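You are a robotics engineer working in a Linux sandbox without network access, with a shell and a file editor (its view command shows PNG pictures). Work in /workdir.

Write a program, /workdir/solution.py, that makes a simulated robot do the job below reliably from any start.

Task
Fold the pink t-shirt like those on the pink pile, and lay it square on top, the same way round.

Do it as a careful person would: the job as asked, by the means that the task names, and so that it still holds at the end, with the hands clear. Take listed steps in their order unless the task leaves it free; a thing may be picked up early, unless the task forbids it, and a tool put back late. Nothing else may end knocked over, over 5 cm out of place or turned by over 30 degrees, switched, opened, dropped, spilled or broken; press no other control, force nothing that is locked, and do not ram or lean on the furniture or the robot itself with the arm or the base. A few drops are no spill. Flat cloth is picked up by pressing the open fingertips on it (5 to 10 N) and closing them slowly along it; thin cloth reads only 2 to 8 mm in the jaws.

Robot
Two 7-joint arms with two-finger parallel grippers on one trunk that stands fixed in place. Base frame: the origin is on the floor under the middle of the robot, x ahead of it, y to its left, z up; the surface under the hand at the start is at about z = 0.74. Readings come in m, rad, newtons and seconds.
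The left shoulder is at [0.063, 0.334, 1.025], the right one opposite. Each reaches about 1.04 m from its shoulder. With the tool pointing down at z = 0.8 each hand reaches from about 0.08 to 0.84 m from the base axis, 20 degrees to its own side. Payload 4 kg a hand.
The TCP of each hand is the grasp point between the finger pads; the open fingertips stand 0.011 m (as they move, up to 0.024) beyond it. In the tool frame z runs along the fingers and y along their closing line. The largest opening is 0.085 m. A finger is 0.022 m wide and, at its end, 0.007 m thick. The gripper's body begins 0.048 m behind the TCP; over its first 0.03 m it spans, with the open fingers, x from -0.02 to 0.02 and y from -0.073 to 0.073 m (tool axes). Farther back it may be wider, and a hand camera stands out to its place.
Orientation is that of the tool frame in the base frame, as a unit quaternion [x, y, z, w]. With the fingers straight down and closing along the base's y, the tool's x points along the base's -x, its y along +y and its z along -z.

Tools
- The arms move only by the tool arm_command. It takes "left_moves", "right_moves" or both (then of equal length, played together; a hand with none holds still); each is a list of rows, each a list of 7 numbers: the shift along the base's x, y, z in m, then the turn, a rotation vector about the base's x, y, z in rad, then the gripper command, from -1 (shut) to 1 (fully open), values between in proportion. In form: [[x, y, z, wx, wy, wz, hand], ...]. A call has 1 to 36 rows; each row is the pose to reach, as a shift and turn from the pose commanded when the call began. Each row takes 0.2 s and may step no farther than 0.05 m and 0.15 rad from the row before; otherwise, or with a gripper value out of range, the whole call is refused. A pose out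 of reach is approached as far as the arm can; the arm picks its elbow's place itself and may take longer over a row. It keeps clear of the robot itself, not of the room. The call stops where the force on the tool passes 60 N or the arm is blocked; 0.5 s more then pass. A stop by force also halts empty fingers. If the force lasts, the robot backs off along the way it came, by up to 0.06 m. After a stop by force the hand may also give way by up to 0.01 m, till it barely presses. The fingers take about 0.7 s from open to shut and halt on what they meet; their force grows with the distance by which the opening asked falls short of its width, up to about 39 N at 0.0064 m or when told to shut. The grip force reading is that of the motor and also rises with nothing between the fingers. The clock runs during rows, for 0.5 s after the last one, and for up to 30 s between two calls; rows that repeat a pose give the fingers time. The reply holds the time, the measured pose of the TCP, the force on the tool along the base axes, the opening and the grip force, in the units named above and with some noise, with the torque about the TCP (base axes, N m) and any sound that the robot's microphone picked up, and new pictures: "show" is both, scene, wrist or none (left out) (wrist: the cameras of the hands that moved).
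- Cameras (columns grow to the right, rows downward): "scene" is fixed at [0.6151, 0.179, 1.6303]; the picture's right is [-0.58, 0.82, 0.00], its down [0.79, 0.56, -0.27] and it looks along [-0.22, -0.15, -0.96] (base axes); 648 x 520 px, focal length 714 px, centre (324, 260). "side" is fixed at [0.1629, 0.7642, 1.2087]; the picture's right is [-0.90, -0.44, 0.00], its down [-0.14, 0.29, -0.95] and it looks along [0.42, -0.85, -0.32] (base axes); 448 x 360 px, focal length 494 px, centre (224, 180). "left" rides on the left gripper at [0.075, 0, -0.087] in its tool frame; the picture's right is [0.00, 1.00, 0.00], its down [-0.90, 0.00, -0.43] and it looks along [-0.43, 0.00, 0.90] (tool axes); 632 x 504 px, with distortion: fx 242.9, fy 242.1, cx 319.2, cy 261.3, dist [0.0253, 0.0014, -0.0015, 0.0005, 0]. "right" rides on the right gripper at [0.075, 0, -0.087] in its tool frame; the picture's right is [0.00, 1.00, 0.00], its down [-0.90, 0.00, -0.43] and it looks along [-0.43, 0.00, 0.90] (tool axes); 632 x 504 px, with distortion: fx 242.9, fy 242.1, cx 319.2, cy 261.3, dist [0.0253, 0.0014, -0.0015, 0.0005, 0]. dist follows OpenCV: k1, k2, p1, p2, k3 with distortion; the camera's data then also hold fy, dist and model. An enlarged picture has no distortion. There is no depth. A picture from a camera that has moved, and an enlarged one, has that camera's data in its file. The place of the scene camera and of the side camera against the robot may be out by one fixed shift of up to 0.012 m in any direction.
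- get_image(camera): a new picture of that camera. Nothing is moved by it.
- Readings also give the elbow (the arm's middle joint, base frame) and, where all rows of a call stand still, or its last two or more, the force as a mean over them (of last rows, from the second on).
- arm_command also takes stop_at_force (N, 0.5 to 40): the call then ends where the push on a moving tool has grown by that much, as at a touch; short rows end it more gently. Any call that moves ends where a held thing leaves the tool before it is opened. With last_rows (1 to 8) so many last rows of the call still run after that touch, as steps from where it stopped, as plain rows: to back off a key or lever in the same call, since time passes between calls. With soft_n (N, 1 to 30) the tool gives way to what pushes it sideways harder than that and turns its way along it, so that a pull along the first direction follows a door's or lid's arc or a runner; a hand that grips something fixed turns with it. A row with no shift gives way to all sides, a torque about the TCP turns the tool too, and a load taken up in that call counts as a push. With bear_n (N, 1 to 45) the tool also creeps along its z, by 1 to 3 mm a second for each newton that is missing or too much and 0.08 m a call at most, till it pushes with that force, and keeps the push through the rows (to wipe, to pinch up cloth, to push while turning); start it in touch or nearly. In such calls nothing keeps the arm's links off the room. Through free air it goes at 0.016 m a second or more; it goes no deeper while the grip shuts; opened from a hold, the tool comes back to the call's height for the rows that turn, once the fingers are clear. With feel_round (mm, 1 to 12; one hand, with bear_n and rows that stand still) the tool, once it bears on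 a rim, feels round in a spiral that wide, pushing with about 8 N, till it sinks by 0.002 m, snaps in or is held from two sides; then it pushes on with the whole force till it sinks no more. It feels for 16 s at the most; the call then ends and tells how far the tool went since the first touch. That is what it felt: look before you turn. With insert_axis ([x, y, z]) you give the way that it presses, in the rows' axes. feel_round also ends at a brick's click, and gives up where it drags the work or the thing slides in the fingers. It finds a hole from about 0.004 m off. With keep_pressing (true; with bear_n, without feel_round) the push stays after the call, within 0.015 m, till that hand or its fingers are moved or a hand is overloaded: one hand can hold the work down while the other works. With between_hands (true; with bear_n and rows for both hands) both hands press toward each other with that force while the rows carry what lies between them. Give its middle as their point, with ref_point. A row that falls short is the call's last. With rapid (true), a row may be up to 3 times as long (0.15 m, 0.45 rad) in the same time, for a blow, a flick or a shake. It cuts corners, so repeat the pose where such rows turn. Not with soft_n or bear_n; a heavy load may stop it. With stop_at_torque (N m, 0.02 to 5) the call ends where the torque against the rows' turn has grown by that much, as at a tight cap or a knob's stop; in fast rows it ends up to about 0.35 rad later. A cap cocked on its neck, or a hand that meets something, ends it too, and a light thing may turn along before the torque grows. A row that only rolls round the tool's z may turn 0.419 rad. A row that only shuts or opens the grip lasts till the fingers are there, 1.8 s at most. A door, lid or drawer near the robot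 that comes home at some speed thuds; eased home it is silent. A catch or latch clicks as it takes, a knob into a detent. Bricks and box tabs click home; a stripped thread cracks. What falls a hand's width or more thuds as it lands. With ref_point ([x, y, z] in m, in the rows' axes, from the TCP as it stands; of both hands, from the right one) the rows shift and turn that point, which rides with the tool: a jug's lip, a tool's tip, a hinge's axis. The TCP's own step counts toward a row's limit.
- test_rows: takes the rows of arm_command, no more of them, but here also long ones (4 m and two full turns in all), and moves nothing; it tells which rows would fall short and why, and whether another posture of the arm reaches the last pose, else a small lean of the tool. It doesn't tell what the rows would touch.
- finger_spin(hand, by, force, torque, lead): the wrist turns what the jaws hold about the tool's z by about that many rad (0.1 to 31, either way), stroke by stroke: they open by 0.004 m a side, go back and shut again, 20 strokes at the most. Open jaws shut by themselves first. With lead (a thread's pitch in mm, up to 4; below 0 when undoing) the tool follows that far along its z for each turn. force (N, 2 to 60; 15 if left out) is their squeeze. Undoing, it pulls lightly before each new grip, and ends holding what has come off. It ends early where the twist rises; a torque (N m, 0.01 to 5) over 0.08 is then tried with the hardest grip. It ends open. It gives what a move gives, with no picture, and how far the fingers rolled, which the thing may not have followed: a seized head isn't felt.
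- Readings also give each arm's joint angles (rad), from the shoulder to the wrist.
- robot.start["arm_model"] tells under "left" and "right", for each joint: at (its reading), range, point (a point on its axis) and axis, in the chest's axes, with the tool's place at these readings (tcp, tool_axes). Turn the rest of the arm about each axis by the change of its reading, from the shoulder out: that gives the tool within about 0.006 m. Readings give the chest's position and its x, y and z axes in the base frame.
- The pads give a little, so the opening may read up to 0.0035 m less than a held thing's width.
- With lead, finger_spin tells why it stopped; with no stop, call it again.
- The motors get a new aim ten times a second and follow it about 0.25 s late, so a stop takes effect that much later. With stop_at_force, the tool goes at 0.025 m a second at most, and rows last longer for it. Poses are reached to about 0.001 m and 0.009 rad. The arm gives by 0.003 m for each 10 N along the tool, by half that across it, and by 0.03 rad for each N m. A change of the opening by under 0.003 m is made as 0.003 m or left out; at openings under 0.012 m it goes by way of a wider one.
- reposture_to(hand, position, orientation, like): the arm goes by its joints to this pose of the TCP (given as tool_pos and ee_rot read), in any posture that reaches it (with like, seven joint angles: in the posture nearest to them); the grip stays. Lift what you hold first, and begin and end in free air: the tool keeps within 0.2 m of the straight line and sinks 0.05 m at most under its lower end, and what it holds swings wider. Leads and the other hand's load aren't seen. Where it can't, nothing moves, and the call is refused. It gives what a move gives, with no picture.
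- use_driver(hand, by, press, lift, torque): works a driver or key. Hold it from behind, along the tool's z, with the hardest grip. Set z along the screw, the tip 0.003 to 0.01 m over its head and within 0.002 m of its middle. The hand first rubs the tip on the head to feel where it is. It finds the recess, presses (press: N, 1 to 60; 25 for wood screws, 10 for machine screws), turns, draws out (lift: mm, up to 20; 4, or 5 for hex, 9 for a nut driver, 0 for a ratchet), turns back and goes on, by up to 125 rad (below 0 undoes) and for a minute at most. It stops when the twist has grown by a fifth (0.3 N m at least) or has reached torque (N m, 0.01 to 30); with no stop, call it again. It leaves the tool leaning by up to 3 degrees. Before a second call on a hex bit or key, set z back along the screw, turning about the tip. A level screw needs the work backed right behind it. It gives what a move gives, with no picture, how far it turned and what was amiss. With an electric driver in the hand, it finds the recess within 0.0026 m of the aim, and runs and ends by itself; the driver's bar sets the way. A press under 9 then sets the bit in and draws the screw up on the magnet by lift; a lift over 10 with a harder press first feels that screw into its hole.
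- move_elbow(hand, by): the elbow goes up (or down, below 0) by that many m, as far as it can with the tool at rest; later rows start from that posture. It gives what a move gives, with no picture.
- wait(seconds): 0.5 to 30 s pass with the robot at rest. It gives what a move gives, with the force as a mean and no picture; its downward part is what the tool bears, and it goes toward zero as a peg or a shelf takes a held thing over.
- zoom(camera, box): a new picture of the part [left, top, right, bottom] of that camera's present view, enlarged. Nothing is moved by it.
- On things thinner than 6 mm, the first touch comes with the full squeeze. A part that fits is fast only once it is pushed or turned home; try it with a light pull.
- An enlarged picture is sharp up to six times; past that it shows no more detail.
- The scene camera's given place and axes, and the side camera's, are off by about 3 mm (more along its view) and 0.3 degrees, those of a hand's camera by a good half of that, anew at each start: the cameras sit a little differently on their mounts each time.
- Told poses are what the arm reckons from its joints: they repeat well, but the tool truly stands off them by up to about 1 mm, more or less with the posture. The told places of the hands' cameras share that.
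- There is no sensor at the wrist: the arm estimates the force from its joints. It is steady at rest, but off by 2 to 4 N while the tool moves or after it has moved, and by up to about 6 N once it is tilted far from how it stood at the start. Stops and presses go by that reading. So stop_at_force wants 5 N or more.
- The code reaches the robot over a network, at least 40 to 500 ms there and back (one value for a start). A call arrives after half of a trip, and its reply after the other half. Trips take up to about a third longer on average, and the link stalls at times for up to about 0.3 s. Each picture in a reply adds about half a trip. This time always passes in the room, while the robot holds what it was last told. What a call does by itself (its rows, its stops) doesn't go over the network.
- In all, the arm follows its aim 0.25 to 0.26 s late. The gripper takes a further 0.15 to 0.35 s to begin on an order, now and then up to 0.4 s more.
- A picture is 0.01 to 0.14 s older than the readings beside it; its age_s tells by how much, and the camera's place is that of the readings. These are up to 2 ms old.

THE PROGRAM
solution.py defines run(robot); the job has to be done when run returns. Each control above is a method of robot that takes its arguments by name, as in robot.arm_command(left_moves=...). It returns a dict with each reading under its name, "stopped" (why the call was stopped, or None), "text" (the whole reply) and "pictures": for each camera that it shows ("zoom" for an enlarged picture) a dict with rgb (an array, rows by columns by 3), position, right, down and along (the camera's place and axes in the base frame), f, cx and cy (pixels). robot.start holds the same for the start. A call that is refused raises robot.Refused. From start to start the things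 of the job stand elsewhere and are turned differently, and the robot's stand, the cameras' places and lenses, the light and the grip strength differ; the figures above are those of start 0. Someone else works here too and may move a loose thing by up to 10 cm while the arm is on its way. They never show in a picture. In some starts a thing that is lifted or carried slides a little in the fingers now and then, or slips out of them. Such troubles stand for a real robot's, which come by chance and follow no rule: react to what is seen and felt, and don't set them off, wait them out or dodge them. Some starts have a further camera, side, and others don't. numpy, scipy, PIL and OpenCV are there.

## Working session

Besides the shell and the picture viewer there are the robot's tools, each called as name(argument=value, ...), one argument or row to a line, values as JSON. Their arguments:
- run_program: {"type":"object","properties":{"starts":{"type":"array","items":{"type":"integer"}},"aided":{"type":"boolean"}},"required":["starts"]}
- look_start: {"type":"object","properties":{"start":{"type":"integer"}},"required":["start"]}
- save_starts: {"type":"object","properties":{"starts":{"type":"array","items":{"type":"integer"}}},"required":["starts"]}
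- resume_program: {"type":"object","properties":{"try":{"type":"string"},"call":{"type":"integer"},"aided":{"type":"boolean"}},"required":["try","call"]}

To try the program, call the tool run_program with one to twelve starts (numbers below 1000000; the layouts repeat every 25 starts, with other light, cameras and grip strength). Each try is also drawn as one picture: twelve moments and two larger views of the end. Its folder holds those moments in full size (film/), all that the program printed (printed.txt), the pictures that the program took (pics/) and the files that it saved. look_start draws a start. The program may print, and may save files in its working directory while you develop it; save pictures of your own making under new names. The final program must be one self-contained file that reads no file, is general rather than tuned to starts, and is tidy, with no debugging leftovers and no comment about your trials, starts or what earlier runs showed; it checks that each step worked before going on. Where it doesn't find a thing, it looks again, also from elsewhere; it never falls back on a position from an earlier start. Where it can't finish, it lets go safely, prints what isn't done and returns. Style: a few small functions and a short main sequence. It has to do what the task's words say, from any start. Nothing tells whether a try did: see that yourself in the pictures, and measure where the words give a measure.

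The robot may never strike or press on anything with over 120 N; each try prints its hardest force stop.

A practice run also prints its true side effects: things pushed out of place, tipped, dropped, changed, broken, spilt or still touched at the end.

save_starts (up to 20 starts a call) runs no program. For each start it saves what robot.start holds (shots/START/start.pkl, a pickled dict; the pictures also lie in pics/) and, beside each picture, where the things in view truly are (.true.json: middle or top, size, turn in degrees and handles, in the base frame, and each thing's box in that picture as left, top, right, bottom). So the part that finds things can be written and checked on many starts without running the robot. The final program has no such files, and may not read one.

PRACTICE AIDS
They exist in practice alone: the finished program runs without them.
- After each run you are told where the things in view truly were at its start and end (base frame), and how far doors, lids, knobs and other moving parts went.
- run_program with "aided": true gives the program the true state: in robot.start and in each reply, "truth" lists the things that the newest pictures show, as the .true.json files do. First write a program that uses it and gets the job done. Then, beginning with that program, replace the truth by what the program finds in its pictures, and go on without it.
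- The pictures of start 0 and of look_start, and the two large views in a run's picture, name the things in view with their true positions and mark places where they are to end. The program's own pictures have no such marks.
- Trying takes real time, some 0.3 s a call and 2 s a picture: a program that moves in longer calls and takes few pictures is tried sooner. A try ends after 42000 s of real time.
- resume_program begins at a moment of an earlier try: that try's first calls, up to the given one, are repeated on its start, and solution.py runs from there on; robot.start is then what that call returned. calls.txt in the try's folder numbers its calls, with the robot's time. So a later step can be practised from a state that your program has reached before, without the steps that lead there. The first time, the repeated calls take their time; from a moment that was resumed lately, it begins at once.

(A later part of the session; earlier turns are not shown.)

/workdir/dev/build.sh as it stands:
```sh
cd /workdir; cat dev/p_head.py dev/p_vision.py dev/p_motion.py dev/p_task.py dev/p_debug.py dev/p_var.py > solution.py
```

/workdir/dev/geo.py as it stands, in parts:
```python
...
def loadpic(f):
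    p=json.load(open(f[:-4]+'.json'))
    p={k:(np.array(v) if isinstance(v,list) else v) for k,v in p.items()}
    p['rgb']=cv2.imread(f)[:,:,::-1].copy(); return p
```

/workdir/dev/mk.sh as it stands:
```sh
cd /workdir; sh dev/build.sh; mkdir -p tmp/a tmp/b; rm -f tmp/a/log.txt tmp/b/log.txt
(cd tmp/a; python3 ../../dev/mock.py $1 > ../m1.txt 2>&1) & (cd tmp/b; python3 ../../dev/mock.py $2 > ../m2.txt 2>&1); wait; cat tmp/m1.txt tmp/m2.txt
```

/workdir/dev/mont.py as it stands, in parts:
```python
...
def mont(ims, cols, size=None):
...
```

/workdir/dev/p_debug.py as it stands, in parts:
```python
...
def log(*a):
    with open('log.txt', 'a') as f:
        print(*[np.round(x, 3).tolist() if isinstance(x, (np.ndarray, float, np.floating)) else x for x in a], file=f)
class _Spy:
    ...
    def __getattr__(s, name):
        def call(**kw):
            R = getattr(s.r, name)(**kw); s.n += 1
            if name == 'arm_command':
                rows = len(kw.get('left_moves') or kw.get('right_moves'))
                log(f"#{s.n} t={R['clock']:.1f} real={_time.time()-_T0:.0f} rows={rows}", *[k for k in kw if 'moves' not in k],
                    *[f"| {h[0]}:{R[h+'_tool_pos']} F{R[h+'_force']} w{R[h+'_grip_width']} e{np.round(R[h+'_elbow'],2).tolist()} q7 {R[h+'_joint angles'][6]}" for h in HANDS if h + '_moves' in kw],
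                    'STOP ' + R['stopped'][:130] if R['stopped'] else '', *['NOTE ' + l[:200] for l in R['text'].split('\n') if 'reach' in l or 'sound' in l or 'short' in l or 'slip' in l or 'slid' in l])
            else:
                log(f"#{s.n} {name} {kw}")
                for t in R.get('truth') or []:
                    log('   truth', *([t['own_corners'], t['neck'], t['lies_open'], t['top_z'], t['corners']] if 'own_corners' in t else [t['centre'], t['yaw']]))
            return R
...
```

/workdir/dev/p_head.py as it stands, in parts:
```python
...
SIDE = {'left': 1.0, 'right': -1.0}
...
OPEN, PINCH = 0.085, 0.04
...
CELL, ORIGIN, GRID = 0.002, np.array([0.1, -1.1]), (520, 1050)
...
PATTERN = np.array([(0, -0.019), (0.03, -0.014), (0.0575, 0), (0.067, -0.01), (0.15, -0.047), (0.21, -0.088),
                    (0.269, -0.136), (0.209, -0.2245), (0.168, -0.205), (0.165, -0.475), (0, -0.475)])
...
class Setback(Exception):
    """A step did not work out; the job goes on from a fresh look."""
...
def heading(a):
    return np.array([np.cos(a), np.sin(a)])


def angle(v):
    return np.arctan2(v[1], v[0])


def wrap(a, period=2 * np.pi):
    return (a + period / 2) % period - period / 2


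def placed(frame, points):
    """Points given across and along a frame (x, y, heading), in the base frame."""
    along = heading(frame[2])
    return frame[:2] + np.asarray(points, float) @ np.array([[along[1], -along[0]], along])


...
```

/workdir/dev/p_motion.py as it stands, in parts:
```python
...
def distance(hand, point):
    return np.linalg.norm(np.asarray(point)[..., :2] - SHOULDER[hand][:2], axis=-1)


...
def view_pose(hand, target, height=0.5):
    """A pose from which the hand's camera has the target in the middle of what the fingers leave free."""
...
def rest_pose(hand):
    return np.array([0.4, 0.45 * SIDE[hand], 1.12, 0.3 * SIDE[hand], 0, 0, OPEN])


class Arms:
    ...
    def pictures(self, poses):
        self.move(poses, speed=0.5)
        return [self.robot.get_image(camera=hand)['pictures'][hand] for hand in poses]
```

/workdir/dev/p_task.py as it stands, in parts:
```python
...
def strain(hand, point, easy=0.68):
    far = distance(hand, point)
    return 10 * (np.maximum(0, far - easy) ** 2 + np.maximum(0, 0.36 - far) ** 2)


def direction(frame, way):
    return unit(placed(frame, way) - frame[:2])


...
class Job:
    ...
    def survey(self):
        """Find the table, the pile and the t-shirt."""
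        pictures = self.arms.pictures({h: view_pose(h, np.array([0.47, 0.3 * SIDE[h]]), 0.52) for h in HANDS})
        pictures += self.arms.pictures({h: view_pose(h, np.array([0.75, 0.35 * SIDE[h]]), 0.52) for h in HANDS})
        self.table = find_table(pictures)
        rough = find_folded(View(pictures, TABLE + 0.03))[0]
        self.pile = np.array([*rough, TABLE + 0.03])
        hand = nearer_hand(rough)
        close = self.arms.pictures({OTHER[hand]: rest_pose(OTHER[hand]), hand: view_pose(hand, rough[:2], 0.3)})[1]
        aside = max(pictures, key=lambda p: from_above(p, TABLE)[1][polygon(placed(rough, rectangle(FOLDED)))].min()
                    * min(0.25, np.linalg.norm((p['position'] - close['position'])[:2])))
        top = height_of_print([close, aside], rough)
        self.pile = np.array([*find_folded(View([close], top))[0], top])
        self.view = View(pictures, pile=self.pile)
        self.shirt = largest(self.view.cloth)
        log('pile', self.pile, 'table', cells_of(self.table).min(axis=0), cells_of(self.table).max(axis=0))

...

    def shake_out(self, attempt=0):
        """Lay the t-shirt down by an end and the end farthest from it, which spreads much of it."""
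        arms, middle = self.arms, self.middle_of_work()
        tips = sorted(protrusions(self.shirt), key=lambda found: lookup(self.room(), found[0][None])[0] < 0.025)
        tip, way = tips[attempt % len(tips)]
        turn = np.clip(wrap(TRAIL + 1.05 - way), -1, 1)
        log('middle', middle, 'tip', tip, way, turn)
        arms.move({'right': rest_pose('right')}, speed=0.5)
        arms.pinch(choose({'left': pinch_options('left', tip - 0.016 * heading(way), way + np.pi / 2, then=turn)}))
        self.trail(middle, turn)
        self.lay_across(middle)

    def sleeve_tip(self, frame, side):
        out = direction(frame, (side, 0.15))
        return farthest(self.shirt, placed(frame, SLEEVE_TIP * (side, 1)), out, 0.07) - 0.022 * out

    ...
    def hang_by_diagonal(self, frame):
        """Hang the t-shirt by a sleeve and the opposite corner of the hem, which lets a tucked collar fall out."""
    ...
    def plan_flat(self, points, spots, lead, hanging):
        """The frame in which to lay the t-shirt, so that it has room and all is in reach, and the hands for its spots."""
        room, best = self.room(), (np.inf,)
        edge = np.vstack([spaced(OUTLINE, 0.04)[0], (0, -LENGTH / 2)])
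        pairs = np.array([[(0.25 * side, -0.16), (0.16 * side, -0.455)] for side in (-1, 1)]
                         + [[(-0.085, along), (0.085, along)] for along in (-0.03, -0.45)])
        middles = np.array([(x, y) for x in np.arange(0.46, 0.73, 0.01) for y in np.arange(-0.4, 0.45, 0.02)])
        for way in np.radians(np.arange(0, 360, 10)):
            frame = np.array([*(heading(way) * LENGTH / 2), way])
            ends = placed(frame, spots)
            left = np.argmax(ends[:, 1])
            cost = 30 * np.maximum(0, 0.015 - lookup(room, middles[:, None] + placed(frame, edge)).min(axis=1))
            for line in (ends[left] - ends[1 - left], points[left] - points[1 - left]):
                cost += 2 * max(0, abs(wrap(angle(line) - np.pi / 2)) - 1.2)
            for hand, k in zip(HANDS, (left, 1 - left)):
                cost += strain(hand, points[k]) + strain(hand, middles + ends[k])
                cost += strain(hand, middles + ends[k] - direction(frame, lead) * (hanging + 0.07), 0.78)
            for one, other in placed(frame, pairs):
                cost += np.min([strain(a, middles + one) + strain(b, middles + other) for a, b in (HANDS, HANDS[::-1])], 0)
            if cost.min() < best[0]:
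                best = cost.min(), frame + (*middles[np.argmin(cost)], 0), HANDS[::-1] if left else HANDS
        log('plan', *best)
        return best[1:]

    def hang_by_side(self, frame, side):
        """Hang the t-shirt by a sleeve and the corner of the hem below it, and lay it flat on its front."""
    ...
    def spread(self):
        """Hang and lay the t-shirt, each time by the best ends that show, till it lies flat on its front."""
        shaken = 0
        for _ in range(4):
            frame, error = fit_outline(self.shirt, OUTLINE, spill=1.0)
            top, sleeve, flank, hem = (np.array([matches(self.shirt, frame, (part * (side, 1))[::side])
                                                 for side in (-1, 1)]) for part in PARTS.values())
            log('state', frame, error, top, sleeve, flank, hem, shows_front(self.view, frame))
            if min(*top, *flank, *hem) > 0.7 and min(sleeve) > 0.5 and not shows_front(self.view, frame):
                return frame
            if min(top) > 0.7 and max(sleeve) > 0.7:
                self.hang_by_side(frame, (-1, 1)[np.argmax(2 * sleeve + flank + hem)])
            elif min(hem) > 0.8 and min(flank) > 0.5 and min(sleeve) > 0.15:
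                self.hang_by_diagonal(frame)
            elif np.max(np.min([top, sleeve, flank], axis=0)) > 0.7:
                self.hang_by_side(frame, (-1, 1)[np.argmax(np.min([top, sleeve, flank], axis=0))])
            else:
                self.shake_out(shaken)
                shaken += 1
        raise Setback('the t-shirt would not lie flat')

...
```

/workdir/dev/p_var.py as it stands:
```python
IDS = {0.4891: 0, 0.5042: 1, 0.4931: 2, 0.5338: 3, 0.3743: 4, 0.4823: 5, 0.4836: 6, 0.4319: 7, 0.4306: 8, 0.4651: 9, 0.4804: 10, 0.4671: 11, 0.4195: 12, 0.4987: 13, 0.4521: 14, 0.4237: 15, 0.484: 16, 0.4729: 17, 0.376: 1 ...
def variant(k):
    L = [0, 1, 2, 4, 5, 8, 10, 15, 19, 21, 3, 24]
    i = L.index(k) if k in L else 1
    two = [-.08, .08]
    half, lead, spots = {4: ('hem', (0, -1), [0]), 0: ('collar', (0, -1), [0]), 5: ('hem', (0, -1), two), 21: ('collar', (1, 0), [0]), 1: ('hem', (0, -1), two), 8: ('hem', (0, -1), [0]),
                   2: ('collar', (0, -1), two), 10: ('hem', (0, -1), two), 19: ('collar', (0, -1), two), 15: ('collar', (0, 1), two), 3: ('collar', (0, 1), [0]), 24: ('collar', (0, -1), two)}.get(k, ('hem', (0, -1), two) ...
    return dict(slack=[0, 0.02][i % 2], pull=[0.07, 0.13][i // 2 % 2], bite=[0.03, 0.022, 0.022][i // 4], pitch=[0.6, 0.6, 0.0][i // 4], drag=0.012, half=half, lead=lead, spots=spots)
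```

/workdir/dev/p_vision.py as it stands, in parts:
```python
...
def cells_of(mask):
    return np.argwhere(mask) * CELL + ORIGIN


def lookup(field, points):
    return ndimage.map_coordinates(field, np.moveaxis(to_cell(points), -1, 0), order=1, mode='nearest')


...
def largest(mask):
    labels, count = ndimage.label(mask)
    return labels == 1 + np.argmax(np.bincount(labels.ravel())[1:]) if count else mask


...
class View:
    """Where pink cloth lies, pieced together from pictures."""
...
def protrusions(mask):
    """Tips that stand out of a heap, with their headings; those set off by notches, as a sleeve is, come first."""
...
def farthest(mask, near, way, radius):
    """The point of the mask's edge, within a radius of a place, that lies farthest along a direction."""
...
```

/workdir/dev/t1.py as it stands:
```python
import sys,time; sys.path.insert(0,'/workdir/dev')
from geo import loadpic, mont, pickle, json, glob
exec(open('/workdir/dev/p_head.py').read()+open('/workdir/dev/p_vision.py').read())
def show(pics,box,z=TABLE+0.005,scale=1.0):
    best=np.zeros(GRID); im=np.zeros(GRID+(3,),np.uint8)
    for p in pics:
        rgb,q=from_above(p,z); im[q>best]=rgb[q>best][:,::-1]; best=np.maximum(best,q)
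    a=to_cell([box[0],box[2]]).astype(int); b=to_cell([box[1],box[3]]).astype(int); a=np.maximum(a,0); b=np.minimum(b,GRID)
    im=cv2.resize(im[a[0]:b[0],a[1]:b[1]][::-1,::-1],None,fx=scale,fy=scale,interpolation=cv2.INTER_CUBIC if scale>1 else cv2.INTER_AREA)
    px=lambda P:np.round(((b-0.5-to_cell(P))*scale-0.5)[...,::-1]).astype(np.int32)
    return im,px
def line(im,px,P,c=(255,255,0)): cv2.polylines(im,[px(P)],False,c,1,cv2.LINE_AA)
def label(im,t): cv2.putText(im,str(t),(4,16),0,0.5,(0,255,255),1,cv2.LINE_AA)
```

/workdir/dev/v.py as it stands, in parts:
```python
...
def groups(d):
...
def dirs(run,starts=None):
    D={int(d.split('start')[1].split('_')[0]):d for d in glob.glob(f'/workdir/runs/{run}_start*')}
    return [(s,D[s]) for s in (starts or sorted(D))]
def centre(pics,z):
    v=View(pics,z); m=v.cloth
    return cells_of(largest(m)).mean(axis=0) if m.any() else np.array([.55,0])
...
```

```bash
cd /workdir && python3 - <<'EOF'
s=open('dev/p_task.py').read()
s=s.replace("""                cost += strain(hand, points[k]) + strain(hand, middles + ends[k])
                cost += strain(hand, middles + ends[k] - direction(frame, lead) * (hanging + 0.07), 0.78)
""","""                begins = middles + ends[k] - direction(frame, lead) * (hanging + V['pull'])
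                cost += strain(hand, points[k]) + strain(hand, middles + ends[k]) + strain(hand, begins, 0.8)
                cost += 20 * np.maximum(0, 0.24 - begins[:, 0]) + 20 * np.maximum(0, distance(hand, begins) - 0.97)
""")
s=s.replace("""        self.view = View(pictures, pile=self.pile)
        self.shirt = largest(self.view.cloth)
        log('pile'""","""        heap = cells_of(largest(View(pictures, pile=self.pile).cloth)).mean(axis=0)
        self.view = View(self.arms.pictures({'left': view_pose('left', heap, 0.4), 'right': rest_pose('right')})[:1],
                         pile=self.pile)
        self.shirt = largest(self.view.cloth)
        log('pile'""")
s=s.replace("""    def shake_out(self, attempt=0):""","""    def shake_out(self, tip, way):""")
s=s.replace("""        tips = sorted(protrusions(self.shirt), key=lambda found: lookup(self.room(), found[0][None])[0] < 0.025)
        tip, way = tips[attempt % len(tips)]
""","")
s=s.replace("tip - 0.016 * heading(way), way + np.pi / 2","tip, way + np.pi / 2")
a=s.index("            if min(top) > 0.7 and max(sleeve) > 0.7:"); b=s.index("        raise Setback('the t-shirt would not lie flat')")
s=s[:a]+'''            side = (-1, 1)[np.argmax(top + 2 * sleeve + flank + hem)]
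            if min(top) > 0.7 and max(sleeve) > 0.7:
                armpit = placed(frame, PATTERN[8] * (side, 1))
                if np.linalg.norm(farthest(self.shirt, armpit, direction(frame, (side, -1)), 0.32) - armpit) > 0.21:
                    self.hang_by_side(frame, side)
                else:
                    self.shake_out(self.sleeve_tip(frame, side), angle(direction(frame, (side, 0))))
            elif min(hem) > 0.8 and min(flank) > 0.5 and min(sleeve) > 0.15:
                self.hang_by_diagonal(frame)
            else:
                room = self.room()
                tips = sorted(protrusions(self.shirt), key=lambda found: lookup(room, found[0][None])[0] < 0.025)
                tip, way = tips[0]
                self.shake_out(tip - 0.016 * heading(way), way)
'''+s[b:]
s=s.replace("        shaken = 0\n","")
s=s.replace("    return np.array([0.4, 0.45 * SIDE[hand]","    return np.array([0.3, 0.55 * SIDE[hand]")
open('dev/p_task.py','w').write(s)
s=open('dev/p_motion.py').read()
s=s.replace("    return np.array([0.4, 0.45 * SIDE[hand], 1.12, 0.3 * SIDE[hand], 0, 0, OPEN])","    return np.array([0.38, 0.58 * SIDE[hand], 1.12, 0.6 * SIDE[hand], 0, 0, OPEN])")
open('dev/p_motion.py','w').write(s)
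s=open('dev/p_var.py').read()
s=s.replace("pull=[0.07, 0.13]","pull=[0.04, 0.09]")
open('dev/p_var.py','w').write(s)
EOF
sh dev/mk.sh "0 1 2 4 5 8" "10 15 19 21 3 24" | grep -v q7 | cut -c1-100; cat tmp/?/log.txt | grep -E '^(plan|side hang)' | paste - - | cut -c1-150
```

```text
== start 0
   clock 111 stage 6 pics 21 cpu 8
== start 1
   !! stage 4 t 80.6 slack 0.048 gap 0.003 [ 0.56 -0.2   0.82] [ 0.72 -0.17  0.82]
   !! stage 5 t 94.8 slack 0.034 gap 0.009 [0.67 0.04 0.82] [0.52 0.01 0.83]
   clock 115 stage 6 pics 21 cpu 8
== start 2
   clock 115 stage 6 pics 21 cpu 8
== start 4
   !! stage 2 t 57.8 slack 0.044 gap -0.011 [ 0.48 -0.37  0.83] [ 0.79 -0.33  0.82]
   !! stage 2 t 59.8 slack 0.042 gap 0.002 [ 0.48 -0.37  0.75] [ 0.79 -0.33  0.75]
   clock 116 stage 6 pics 21 cpu 8
== start 5
   clock 113 stage 6 pics 21 cpu 8
== start 8
   clock 112 stage 6 pics 21 cpu 8
== start 10
   !! stage 5 t 95.0 slack -0.001 gap -0.047 [0.55 0.11 0.82] [0.48 0.24 0.82]
   !! stage 5 t 100.0 slack 0.012 gap 0.005 [ 0.6  -0.09  1.09] [ 0.64 -0.25  1.09]
   clock 115 stage 6 pics 21 cpu 9
== start 15
   !! stage 2 t 57.4 slack 0.06 gap 0.01 [ 0.47 -0.18  0.82] [ 0.77 -0.14  0.82]
   clock 115 stage 6 pics 21 cpu 8
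== start 19
   !! stage 4 t 81.2 slack 0.023 gap 0.008 [0.63 0.47 0.82] [0.47 0.44 0.83]
   clock 112 stage 6 pics 21 cpu 8
== start 21
   !! stage 2 t 58.0 slack 0.047 gap -0.034 [ 0.43 -0.33  0.83] [ 0.73 -0.24  0.82]
   !! stage 2 t 60.0 slack 0.044 gap 0.001 [ 0.43 -0.33  0.75] [ 0.73 -0.24  0.75]
   !! stage 2 t 62.8 slack 0.041 gap -0.004 [ 0.42 -0.07  0.76] [ 0.72 -0.16  0.76]
   clock 115 stage 6 pics 21 cpu 8
== start 3
   !! stage 2 t 57.2 slack 0.024 gap -0.004 [ 0.46 -0.28  0.82] [ 0.76 -0.24  0.82]
   clock 116 stage 6 pics 21 cpu 8
== start 24
   !! stage 4 t 79.8 slack 0.012 gap 0.008 [0.76 0.26 0.82] [0.6  0.29 0.83]
   !! stage 5 t 93.8 slack 0.024 gap -0.009 [0.72 0.05 0.82] [0.57 0.08 0.83]
   clock 111 stage 6 pics 21 cpu 8
plan 0.6010000109672546 [0.61, 0.338, 1.571] ('left', 'right')	side hang 1 1 turn 0.9
plan 0.5210000276565552 [0.549, 0.274, 1.745] ('left', 'right')	side hang 1 1 turn 1.073
plan 0.9819999933242798 [0.343, -0.02, 3.142] ('left', 'right')	side hang 1 1 turn 2.47
plan 1.4509999752044678 [0.356, -0.099, 2.967] ('left', 'right')	side hang 1 1 turn 2.295
plan 0.6980000138282776 [0.61, 0.398, 1.571] ('left', 'right')	side hang 1 1 turn 0.9
plan 1.1080000400543213 [0.681, 0.294, 1.396] ('left', 'right')	side hang 1 1 turn 0.724
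plan 1.0299999713897705 [0.726, 0.299, 0.524] ('left', 'right')	side hang 1 1 turn -0.018
plan 1.0130000114440918 [0.346, 0.101, 2.967] ('left', 'right')	side hang 1 1 turn 2.29
plan 1.0850000381469727 [0.549, 0.474, 1.745] ('left', 'right')	side hang 1 1 turn 1.161
plan 0.5820000171661377 [0.262, -0.08, 3.142] ('left', 'right')	side hang 1 1 turn 2.47
plan 0.8130000233650208 [0.336, 0.001, 2.967] ('left', 'right')	side hang 1 1 turn 2.296
plan 1.61899995803833 [0.681, 0.294, 1.396] ('left', 'right')	side hang 1 1 turn 0.928
```

```bash
cd /workdir && python3 - <<'EOF'
s=open('dev/p_task.py').read()
s=s.replace("""            for line in (ends[left]""","""            cost += 2 * max(0, abs(wrap(way + np.pi - self.pile[2])) - 1.7)
            for line in (ends[left]""")
open('dev/p_task.py','w').write(s)
s=open('dev/p_debug.py').read()
s=s.replace("""            R = getattr(s.r, name)(**kw); s.n += 1
""","""            m = kw.get('left_moves') or kw.get('right_moves')
            if m and len(m) > 5 and m[-1][6] == -1 and s.n > 25 and not hasattr(s.r, 'npic'): kw['show'] = 'scene'
            R = getattr(s.r, name)(**kw); s.n += 1
""")
open('dev/p_debug.py','w').write(s)
EOF
sh dev/mk.sh "10" "8" | grep -v q7 | cut -c1-100; cat tmp/?/log.txt | grep -E '^(plan|side hang)' | paste - - | cut -c1-150
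```

```text
== start 10
   !! stage 3 t 69.4 slack 0.031 gap -0.026 [0.73 0.36 0.82] [0.44 0.45 0.83]
   !! stage 3 t 71.6 slack 0.028 gap 0.002 [0.73 0.36 0.75] [0.44 0.45 0.75]
   !! stage 4 t 87.2 slack -0.188 gap 0.036 [0.32 0.28 0.77] [0.32 0.11 0.77]
   !! stage 5 t 94.6 slack -0.167 gap 0.064 [0.37 0.3  1.09] [0.38 0.09 1.09]
   clock 117 stage 6 pics 21 cpu 8
== start 8
   clock 112 stage 6 pics 21 cpu 8
plan 1.6410000324249268 [0.272, 0.2, 3.142] ('left', 'right')	side hang 1 1 turn 2.6
plan 1.1080000400543213 [0.681, 0.294, 1.396] ('left', 'right')	side hang 1 1 turn 0.724
```

run_program(
  starts=[0,1,2,4,5,8,10,15,19,21,3,24],
  aided=true,
)

```text
start 0: the program ran to its end; ended at 118 s after 60 calls; force stops 0; side effects: none; picture: runs/007_start0/film.png
truly, at the start (base frame, m): pink t-shirt middle [0.614, 0.156, 0.766], its own corners (two of the hem, then the upper outer ends) [[0.564, 0.162, 0.742], [0.624, 0.145, 0.767], [0.502, 0.214, 0.742], [0.61, 0.068, 0.741]], the middle of its top edge [0.661, 0.273, 0.743], 20% lying open; folded pink t-shirt middle [0.54, -0.286, 0.771], turned -95.0 degrees
truly, at the end (base frame, m): pink t-shirt middle [0.635, 0.088, 0.745], its own corners (two of the hem, then the upper outer ends) [[0.77, -0.158, 0.754], [0.566, -0.12, 0.742], [0.362, 0.196, 0.741], [0.862, 0.212, 0.748]], the middle of its top edge [0.627, 0.301, 0.742], 86% lying open
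not done: the t-shirt would not lie flat

start 1: the program ran to its end; ended at 137 s after 68 calls; force stops 0; side effects: none; picture: runs/007_start1/film.png
truly, at the start (base frame, m): pink t-shirt middle [0.459, -0.018, 0.766], its own corners (two of the hem, then the upper outer ends) [[0.419, 0.011, 0.742], [0.463, -0.033, 0.767], [0.389, 0.087, 0.742], [0.413, -0.093, 0.741]], the middle of its top edge [0.556, 0.062, 0.743], 20% lying open; folded pink t-shirt middle [0.43, -0.408, 0.771], turned -69.0 degrees; folded pink t-shirt middle [0.439, -0.397, 0.75], turned -72.0 degrees
truly, at the end (base frame, m): pink t-shirt middle [0.499, 0.058, 0.746], its own corners (two of the hem, then the upper outer ends) [[0.387, -0.213, 0.753], [0.621, -0.003, 0.753], [0.357, 0.283, 0.743], [0.707, -0.061, 0.741]], the middle of its top edge [0.611, 0.205, 0.742], 62% lying open
not done: the t-shirt would not lie flat

start 2: the program ran to its end; ended at 139 s after 60 calls; force stops 0; side effects: none; picture: runs/007_start2/film.png
truly, at the start (base frame, m): pink t-shirt middle [0.589, 0.007, 0.766], its own corners (two of the hem, then the upper outer ends) [[0.542, 0.022, 0.742], [0.597, -0.005, 0.767], [0.489, 0.083, 0.742], [0.571, -0.079, 0.741]], the middle of its top edge [0.655, 0.115, 0.743], 20% lying open; folded pink t-shirt middle [0.613, -0.384, 0.771], turned -69.0 degrees; folded pink t-shirt middle [0.621, -0.372, 0.75], turned -72.0 degrees
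truly, at the end (base frame, m): pink t-shirt middle [0.568, 0.0, 0.747], its own corners (two of the hem, then the upper outer ends) [[0.822, 0.093, 0.743], [0.729, -0.131, 0.742], [0.433, -0.24, 0.743], [0.506, 0.265, 0.745]], the middle of its top edge [0.373, 0.037, 0.742], 81% lying open
not done: the t-shirt would not lie flat

start 4: the program ran to its end; ended at 151 s after 70 calls; force stops 0; side effects: none; picture: runs/007_start4/film.png
truly, at the start (base frame, m): pink t-shirt middle [0.528, -0.504, 0.766], its own corners (two of the hem, then the upper outer ends) [[0.483, -0.483, 0.742], [0.535, -0.517, 0.767], [0.438, -0.416, 0.742], [0.499, -0.587, 0.741]], the middle of its top edge [0.607, -0.406, 0.743], 20% lying open; folded pink t-shirt middle [0.616, -0.763, 0.771], turned -80.0 degrees; folded pink t-shirt middle [0.628, -0.751, 0.75], turned -83.0 degrees
truly, at the end (base frame, m): pink t-shirt middle [0.517, -0.08, 0.747], its own corners (two of the hem, then the upper outer ends) [[0.4, -0.35, 0.747], [0.571, -0.14, 0.741], [0.404, 0.159, 0.741], [0.747, -0.189, 0.742]], the middle of its top edge [0.628, 0.067, 0.743], 65% lying open
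not done: the t-shirt would not lie flat

start 5: the program ran to its end; ended at 143 s after 68 calls; force stops 0; side effects: none; picture: runs/007_start5/film.png
truly, at the start (base frame, m): pink t-shirt middle [0.615, -0.017, 0.766], its own corners (two of the hem, then the upper outer ends) [[0.572, 0.008, 0.742], [0.62, -0.031, 0.767], [0.535, 0.081, 0.742], [0.577, -0.096, 0.741]], the middle of its top edge [0.704, 0.072, 0.743], 20% lying open; folded pink t-shirt middle [0.653, -0.251, 0.771], turned -102.0 degrees; folded pink t-shirt middle [0.663, -0.254, 0.75], turned -105.0 degrees
truly, at the end (base frame, m): pink t-shirt middle [0.528, 0.146, 0.746], its own corners (two of the hem, then the upper outer ends) [[0.398, -0.115, 0.742], [0.632, 0.079, 0.75], [0.382, 0.393, 0.741], [0.733, 0.019, 0.742]], the middle of its top edge [0.641, 0.289, 0.742], 64% lying open
not done: the t-shirt would not lie flat

start 8: the program ran to its end; ended at 165 s after 69 calls; force stops 0; side effects: none; picture: runs/007_start8/film.png
truly, at the start (base frame, m): pink t-shirt middle [0.595, 0.001, 0.766], its own corners (two of the hem, then the upper outer ends) [[0.561, 0.037, 0.742], [0.596, -0.014, 0.767], [0.546, 0.116, 0.742], [0.537, -0.065, 0.741]], the middle of its top edge [0.706, 0.061, 0.743], 20% lying open; folded pink t-shirt middle [0.635, -0.353, 0.771], turned -97.0 degrees; folded pink t-shirt middle [0.644, -0.357, 0.75], turned -100.0 degrees
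truly, at the end (base frame, m): pink t-shirt middle [0.494, 0.074, 0.746], its own corners (two of the hem, then the upper outer ends) [[0.45, 0.32, 0.766], [0.594, 0.148, 0.741], [0.362, -0.184, 0.738], [0.703, 0.18, 0.741]], the middle of its top edge [0.603, -0.078, 0.748], 61% lying open
not done: the t-shirt would not lie flat

start 10: the program ran to its end; ended at 37 s after 22 calls; force stops 0; side effects: club tee is still touched; picture: runs/007_start10/film.png
truly, at the start (base frame, m): pink t-shirt middle [0.473, 0.129, 0.766], its own corners (two of the hem, then the upper outer ends) [[0.432, 0.158, 0.742], [0.477, 0.114, 0.767], [0.402, 0.233, 0.742], [0.428, 0.053, 0.741]], the middle of its top edge [0.569, 0.21, 0.743], 20% lying open; folded pink t-shirt middle [0.449, -0.21, 0.771], turned -76.0 degrees; folded pink t-shirt middle [0.459, -0.197, 0.75], turned -78.0 degrees
truly, at the end (base frame, m): pink t-shirt middle [0.576, 0.381, 0.766], its own corners (two of the hem, then the upper outer ends) [[0.681, 0.136, 0.744], [0.549, 0.29, 0.76], [0.491, 0.635, 0.87], [0.593, 0.198, 0.742]], the middle of its top edge [0.537, 0.443, 0.748], 30% lying open; folded pink t-shirt middle [0.459, -0.197, 0.75], turned -78.0 degrees; folded pink t-shirt middle [0.449, -0.21, 0.771], turned -76.0 degrees
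not done: the fingers closed on nothing

start 15: the program ran to its end; ended at 129 s after 60 calls; force stops 0; side effects: none; picture: runs/007_start15/film.png
truly, at the start (base frame, m): pink t-shirt middle [0.526, 0.03, 0.766], its own corners (two of the hem, then the upper outer ends) [[0.489, 0.062, 0.742], [0.529, 0.015, 0.767], [0.465, 0.14, 0.742], [0.475, -0.042, 0.741]], the middle of its top edge [0.63, 0.101, 0.743], 20% lying open; folded pink t-shirt middle [0.57, -0.341, 0.771], turned -120.0 degrees; folded pink t-shirt middle [0.58, -0.338, 0.75], turned -122.0 degrees
truly, at the end (base frame, m): pink t-shirt middle [0.664, 0.115, 0.744], its own corners (two of the hem, then the upper outer ends) [[0.779, -0.145, 0.742], [0.603, -0.064, 0.742], [0.39, 0.241, 0.744], [0.879, 0.199, 0.741]], the middle of its top edge [0.662, 0.321, 0.742], 86% lying open
not done: the t-shirt would not lie flat

start 19: the program ran to its end; ended at 119 s after 60 calls; force stops 0; side effects: none; picture: runs/007_start19/film.png
truly, at the start (base frame, m): pink t-shirt middle [0.519, 0.141, 0.766], its own corners (two of the hem, then the upper outer ends) [[0.484, 0.176, 0.742], [0.52, 0.126, 0.767], [0.466, 0.255, 0.742], [0.462, 0.073, 0.741]], the middle of its top edge [0.628, 0.204, 0.743], 20% lying open; folded pink t-shirt middle [0.521, -0.155, 0.771], turned -81.0 degrees; folded pink t-shirt middle [0.533, -0.143, 0.75], turned -84.0 degrees
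truly, at the end (base frame, m): pink t-shirt middle [0.608, 0.224, 0.744], its own corners (two of the hem, then the upper outer ends) [[0.771, 0.01, 0.742], [0.575, 0.002, 0.742], [0.314, 0.275, 0.746], [0.813, 0.395, 0.752]], the middle of its top edge [0.555, 0.433, 0.742], 91% lying open
not done: the t-shirt would not lie flat

start 21: the program ran to its end; ended at 163 s after 77 calls; force stops 0; side effects: none; picture: runs/007_start21/film.png
truly, at the start (base frame, m): pink t-shirt middle [0.435, -0.467, 0.766], its own corners (two of the hem, then the upper outer ends) [[0.39, -0.447, 0.742], [0.442, -0.481, 0.767], [0.345, -0.379, 0.742], [0.406, -0.55, 0.741]], the middle of its top edge [0.514, -0.369, 0.743], 20% lying open; folded pink t-shirt middle [0.4, -0.796, 0.771], turned -81.0 degrees; folded pink t-shirt middle [0.412, -0.784, 0.75], turned -84.0 degrees
truly, at the end (base frame, m): pink t-shirt middle [0.471, -0.079, 0.747], its own corners (two of the hem, then the upper outer ends) [[0.595, -0.129, 0.758], [0.373, -0.324, 0.75], [0.661, -0.226, 0.744], [0.388, 0.194, 0.753]], the middle of its top edge [0.588, 0.047, 0.742], 57% lying open
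not done: the t-shirt would not lie flat

start 3: the program ran to its end; ended at 147 s after 68 calls; force stops 0; side effects: none; picture: runs/007_start3/film.png
truly, at the start (base frame, m): pink t-shirt middle [0.362, -0.131, 0.766], its own corners (two of the hem, then the upper outer ends) [[0.314, -0.12, 0.742], [0.372, -0.143, 0.767], [0.256, -0.063, 0.742], [0.351, -0.218, 0.741]], the middle of its top edge [0.419, -0.019, 0.743], 20% lying open; folded pink t-shirt middle [0.437, -0.472, 0.771], turned -91.0 degrees; folded pink t-shirt middle [0.446, -0.469, 0.75], turned -94.0 degrees
truly, at the end (base frame, m): pink t-shirt middle [0.49, 0.06, 0.747], its own corners (two of the hem, then the upper outer ends) [[0.377, -0.204, 0.754], [0.549, -0.018, 0.743], [0.358, 0.274, 0.741], [0.709, -0.057, 0.745]], the middle of its top edge [0.611, 0.21, 0.742], 63% lying open
not done: the t-shirt would not lie flat

start 24: the program ran to its end; ended at 142 s after 60 calls; force stops 0; side effects: none; picture: runs/007_start24/film.png
truly, at the start (base frame, m): pink t-shirt middle [0.613, 0.024, 0.766], its own corners (two of the hem, then the upper outer ends) [[0.579, 0.06, 0.742], [0.614, 0.009, 0.767], [0.564, 0.139, 0.742], [0.555, -0.042, 0.741]], the middle of its top edge [0.724, 0.084, 0.743], 20% lying open; folded pink t-shirt middle [0.556, -0.338, 0.771], turned -90.0 degrees; folded pink t-shirt middle [0.565, -0.335, 0.75], turned -93.0 degrees
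truly, at the end (base frame, m): pink t-shirt middle [0.675, 0.058, 0.745], its own corners (two of the hem, then the upper outer ends) [[0.818, -0.193, 0.746], [0.631, -0.134, 0.742], [0.399, 0.169, 0.742], [0.915, 0.153, 0.747]], the middle of its top edge [0.667, 0.264, 0.742], 81% lying open
not done: the t-shirt would not lie flat
```

```bash
cd /workdir && cat > dev/seq.py <<'EOF'
"""python3 dev/seq.py RUN starts [from] [cols] [half] : one row per try with every look"""
from v import *
run=sys.argv[1]; starts=[int(s) for s in sys.argv[2].split(',')] if sys.argv[2] else None
first=int(sys.argv[3]) if len(sys.argv)>3 else 30; cols=int(sys.argv[4]) if len(sys.argv)>4 else 5; half=float(sys.argv[5]) if len(sys.argv)>5 else .34
ims=[]
for s,d in dirs(run,starts):
    G=[g for g in groups(d) if int(os.path.basename(g[0])[:3])>=first and len(g)>1]
    row=[]
    for g in G[:cols]:
        pics=[loadpic(f) for f in g]; c=centre(pics,.745)
        im,px=show(pics,(c[0]-half,c[0]+half,c[1]-half,c[1]+half),scale=min(1500/cols,300)/(2*half/CELL)); label(im,f'{s} #{os.path.basename(g[0])[:3]}'); row.append(im)
    ims+=row+[np.zeros((5,5,3),np.uint8)]*(cols-len(row))
cv2.imwrite('/workdir/tmp/a.png',mont(ims,cols))
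EOF
python3 dev/seq.py 007 0,15,19,24,2 30 4; cp tmp/a.png tmp/b.png; python3 dev/seq.py 007 1,3,4,5,8 30 4;  for s in 0 15 19 24 2; do echo "== $s"; grep -E '^(state|side hang|gap)' runs/007_start$s/log.txt | cut -c1-150; done
```

```text
== 0
state [0.597, -0.013, -0.919] 0.013 [0.881, 0.024] [0.693, 0.0] [0.118, 0.0] [0.0, 0.0] False
gap 0.47
state [0.645, 0.239, 0.756] 0.009 [1.0, 1.0] [0.56, 0.987] [0.0, 0.574] [0.0, 0.293] False
side hang 1 1 turn 0.929
state [0.617, 0.323, 1.553] 0.008 [1.0, 1.0] [0.987, 0.96] [0.191, 0.882] [0.0, 0.22] False
side hang 1 1 turn 0.045
state [0.613, 0.336, 1.582] 0.008 [1.0, 1.0] [1.0, 0.96] [0.544, 0.941] [0.0, 0.707] False
side hang 1 1 turn -0.028
== 15
state [0.409, -0.099, -1.548] 0.013 [0.929, 0.0] [0.68, 0.0] [0.118, 0.0] [0.0, 0.0] False
gap 0.47
state [0.645, 0.234, 0.747] 0.009 [1.0, 1.0] [0.52, 1.0] [0.0, 0.397] [0.0, 0.195] False
side hang 1 1 turn 0.969
state [0.651, 0.309, 1.505] 0.009 [1.0, 1.0] [0.947, 0.987] [0.265, 0.882] [0.0, 0.0] False
side hang 1 1 turn -0.009
state [0.657, 0.326, 1.526] 0.008 [1.0, 1.0] [0.987, 0.76] [0.397, 1.0] [0.146, 0.195] False
side hang 1 1 turn 0.013
== 19
state [0.401, 0.018, -1.587] 0.013 [0.905, 0.0] [0.707, 0.0] [0.118, 0.0] [0.0, 0.0] False
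gap 0.469
state [0.647, 0.403, 0.803] 0.009 [1.0, 1.0] [0.64, 0.987] [0.0, 0.765] [0.0, 0.512] False
side hang 1 1 turn 1.022
state [0.56, 0.465, 1.747] 0.007 [1.0, 1.0] [1.0, 0.92] [0.471, 0.853] [0.317, 0.927] False
side hang 1 1 turn 0.004
state [0.554, 0.462, 1.792] 0.007 [1.0, 1.0] [0.987, 0.907] [0.647, 0.838] [0.39, 0.659] False
side hang 1 1 turn -0.062
== 24
state [0.488, -0.094, -1.632] 0.013 [0.905, 0.0] [0.693, 0.0] [0.118, 0.0] [0.0, 0.0] False
gap 0.47
state [0.702, 0.19, 0.722] 0.009 [1.0, 1.0] [0.587, 1.0] [0.0, 0.588] [0.0, 0.22] False
side hang 1 1 turn 0.966
state [0.639, 0.261, 1.578] 0.01 [1.0, 0.714] [0.427, 0.987] [0.074, 0.824] [0.0, 0.0] False
side hang 1 1 turn -0.03
state [0.668, 0.274, 1.541] 0.008 [1.0, 0.905] [0.973, 0.933] [0.265, 0.985] [0.0, 0.098] False
side hang 1 1 turn -0.013
== 2
state [0.545, -0.156, -1.1] 0.013 [0.929, 0.048] [0.653, 0.0] [0.118, 0.0] [0.0, 0.0] False
gap 0.47
state [0.643, 0.198, 0.718] 0.009 [1.0, 1.0] [0.453, 1.0] [0.0, 0.912] [0.0, 0.146] False
side hang 1 1 turn 2.328
state [0.358, 0.015, 2.936] 0.01 [1.0, 1.0] [0.827, 0.96] [0.206, 0.985] [0.0, 0.122] False
side hang 1 1 turn 0.036
state [0.348, 0.048, 2.856] 0.01 [1.0, 0.976] [0.84, 0.827] [0.265, 0.941] [0.0, 0.0] False
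side hang 1 1 turn 0.062
```

View /workdir/tmp/b.png

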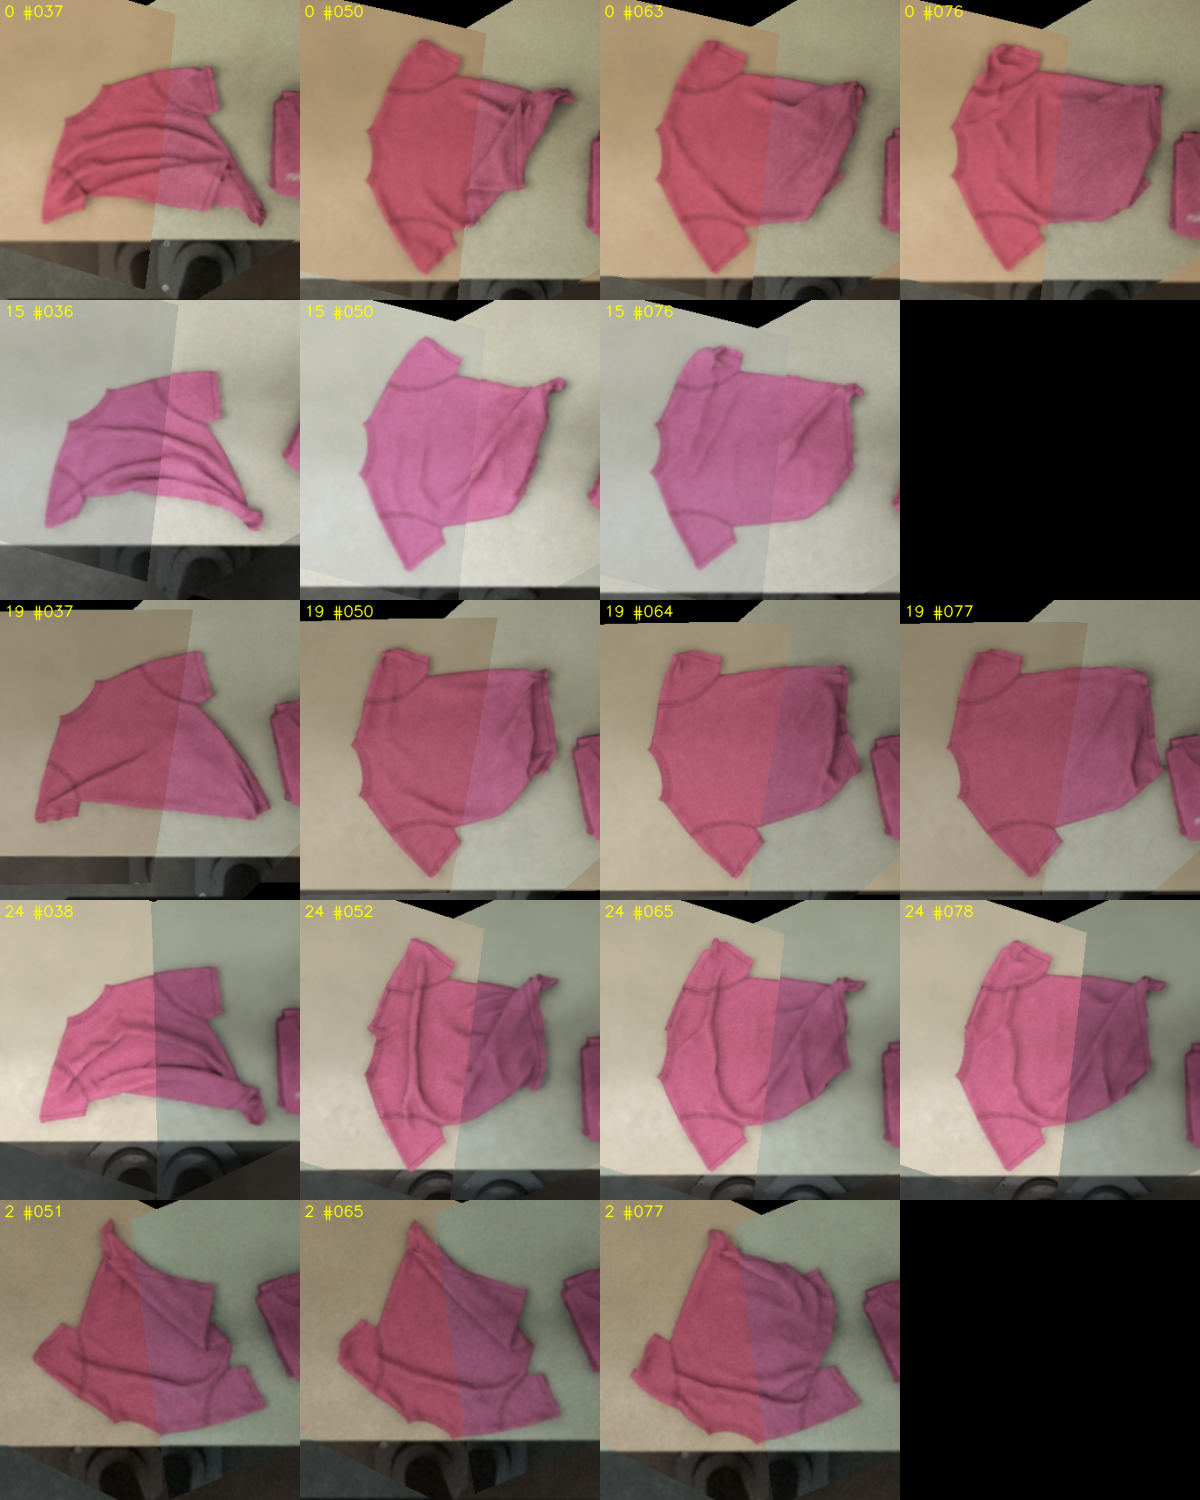

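View /workdir/tmp/a.png

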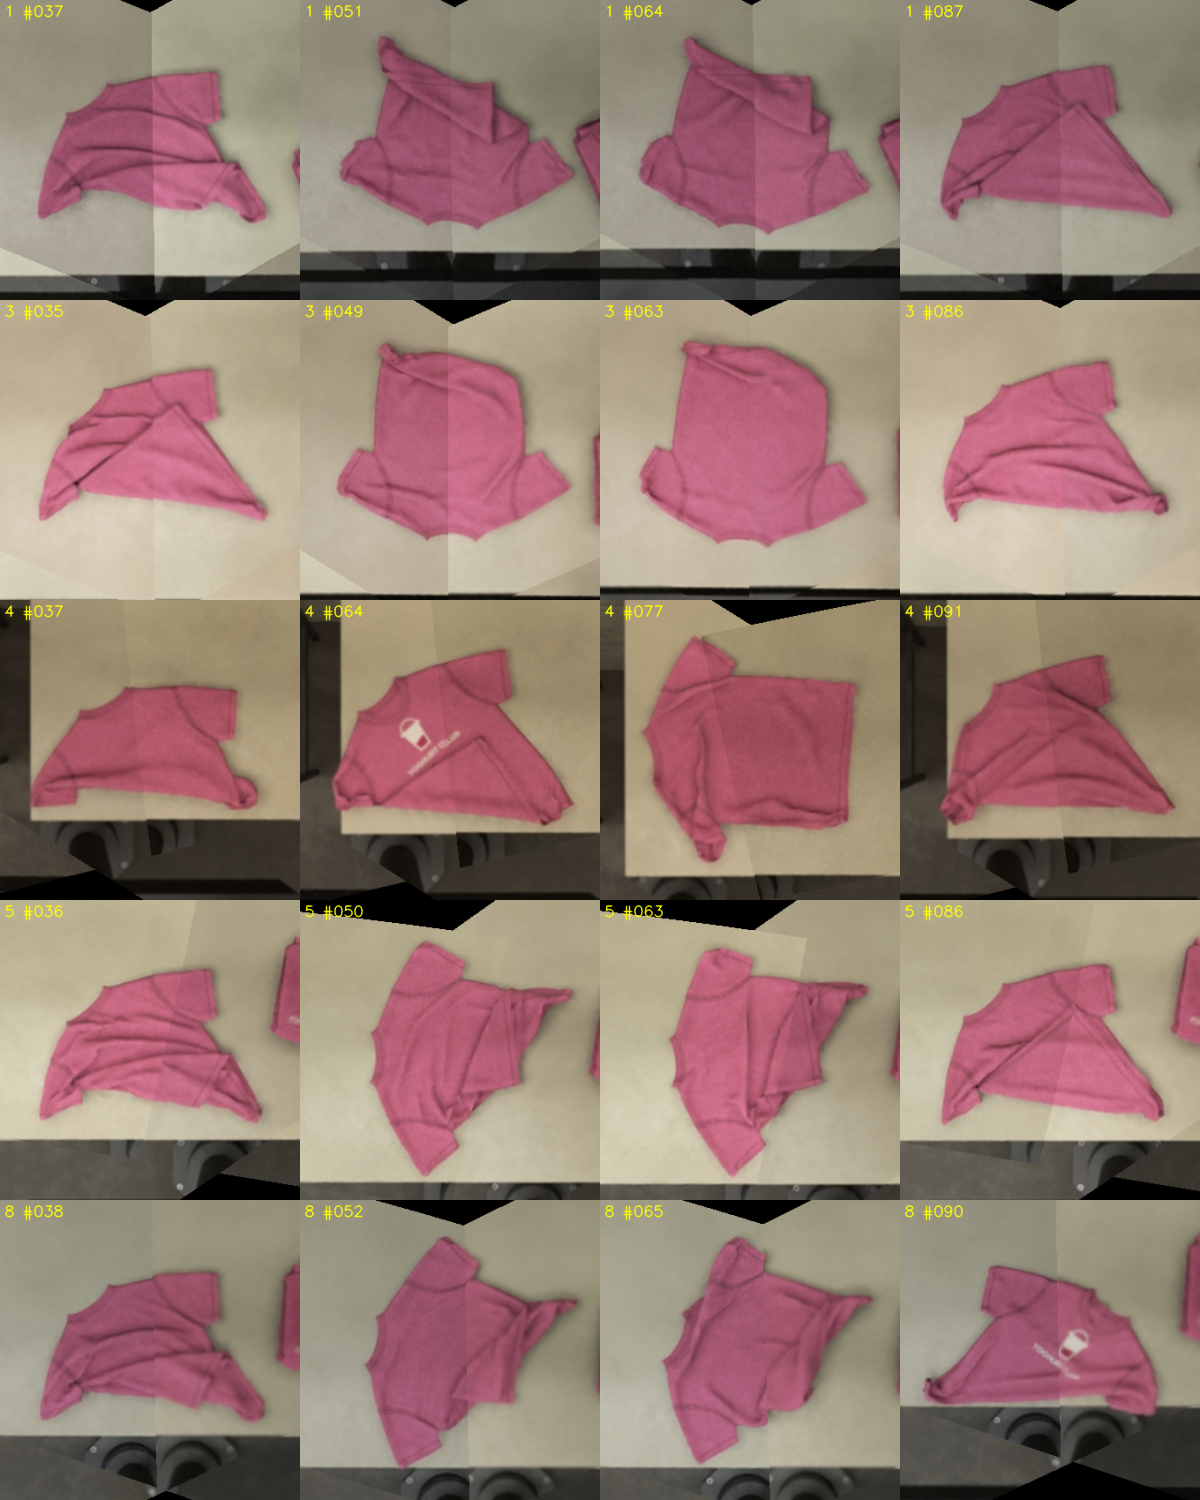

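```bash
cd /workdir && ls runs/006_start15/film runs/006_start5/film | tr '\n' ' '; grep -E '^#(2[6-9]|3[0-7]) ' runs/006_start15/log.txt | cut -c1-40 | tr '\n' ';'; echo; grep -E '^#(2[6-9]|3[0-7]) ' runs/006_start5/log.txt | cut -c1-40| tr '\n' ';'; ls runs/007_start19/pics | grep scene.png | tr '\n' ' '
```

```text
runs/006_start15/film: 00_0s.png 01_11s.png 02_16s.png 03_30s.png 04_46s.png 05_51s.png 06_63s.png 07_68s.png 08_82s.png 09_94s.png 10_101s.png 11_110s.png  runs/006_start5/film: 00_0s.png 01_12s.png 02_25s.png 03_38s.png 04_49s.png 05_60s.png 06_79s.png 07_90s.png 08_102s.png 09_115s.png 10_131s.png 11_140s.png #26 t=57.0 real=1310 rows=10 rapid | l:[;#27 get_image {'camera': 'left'};#28 get_image {'camera': 'right'};#29 t=61.2 real=1322 rows=8 rapid | l:[0;#30 t=63.2 real=1356 rows=3 | l:[0.6443,;#31 t=65.1 real=1424 rows=3 bear_n | l:[;#32 t=68.3 real=1530 rows=11 rapid | l:[;#33 t=72.5 real=1648 rows=16 | l:[0.7911;#34 t=73.9 real=1688 rows=1 | l:[0.791, ;#35 t=74.9 real=1704 rows=2 | l:[0.7865,;#36 t=77.8 real=1711 rows=6 rapid | l:[0;#37 get_image {'camera': 'left'};
#26 t=48.8 real=1181 rows=7 rapid | l:[0;#27 get_image {'camera': 'left'};#28 get_image {'camera': 'right'};#29 t=52.3 real=1190 rows=5 rapid | l:[0;#30 t=54.2 real=1221 rows=3 | l:[0.476, ;#31 t=56.4 real=1306 rows=3 bear_n | l:[;#32 t=59.6 real=1416 rows=11 rapid | l:[;#33 t=63.8 real=1524 rows=17 | l:[0.8146;#34 t=65.1 real=1552 rows=1 | l:[0.8144,;#35 t=66.1 real=1569 rows=2 | l:[0.8064,;#36 t=68.8 real=1574 rows=6 rapid | l:[0;#37 get_image {'camera': 'left'};000_scene.png 
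```

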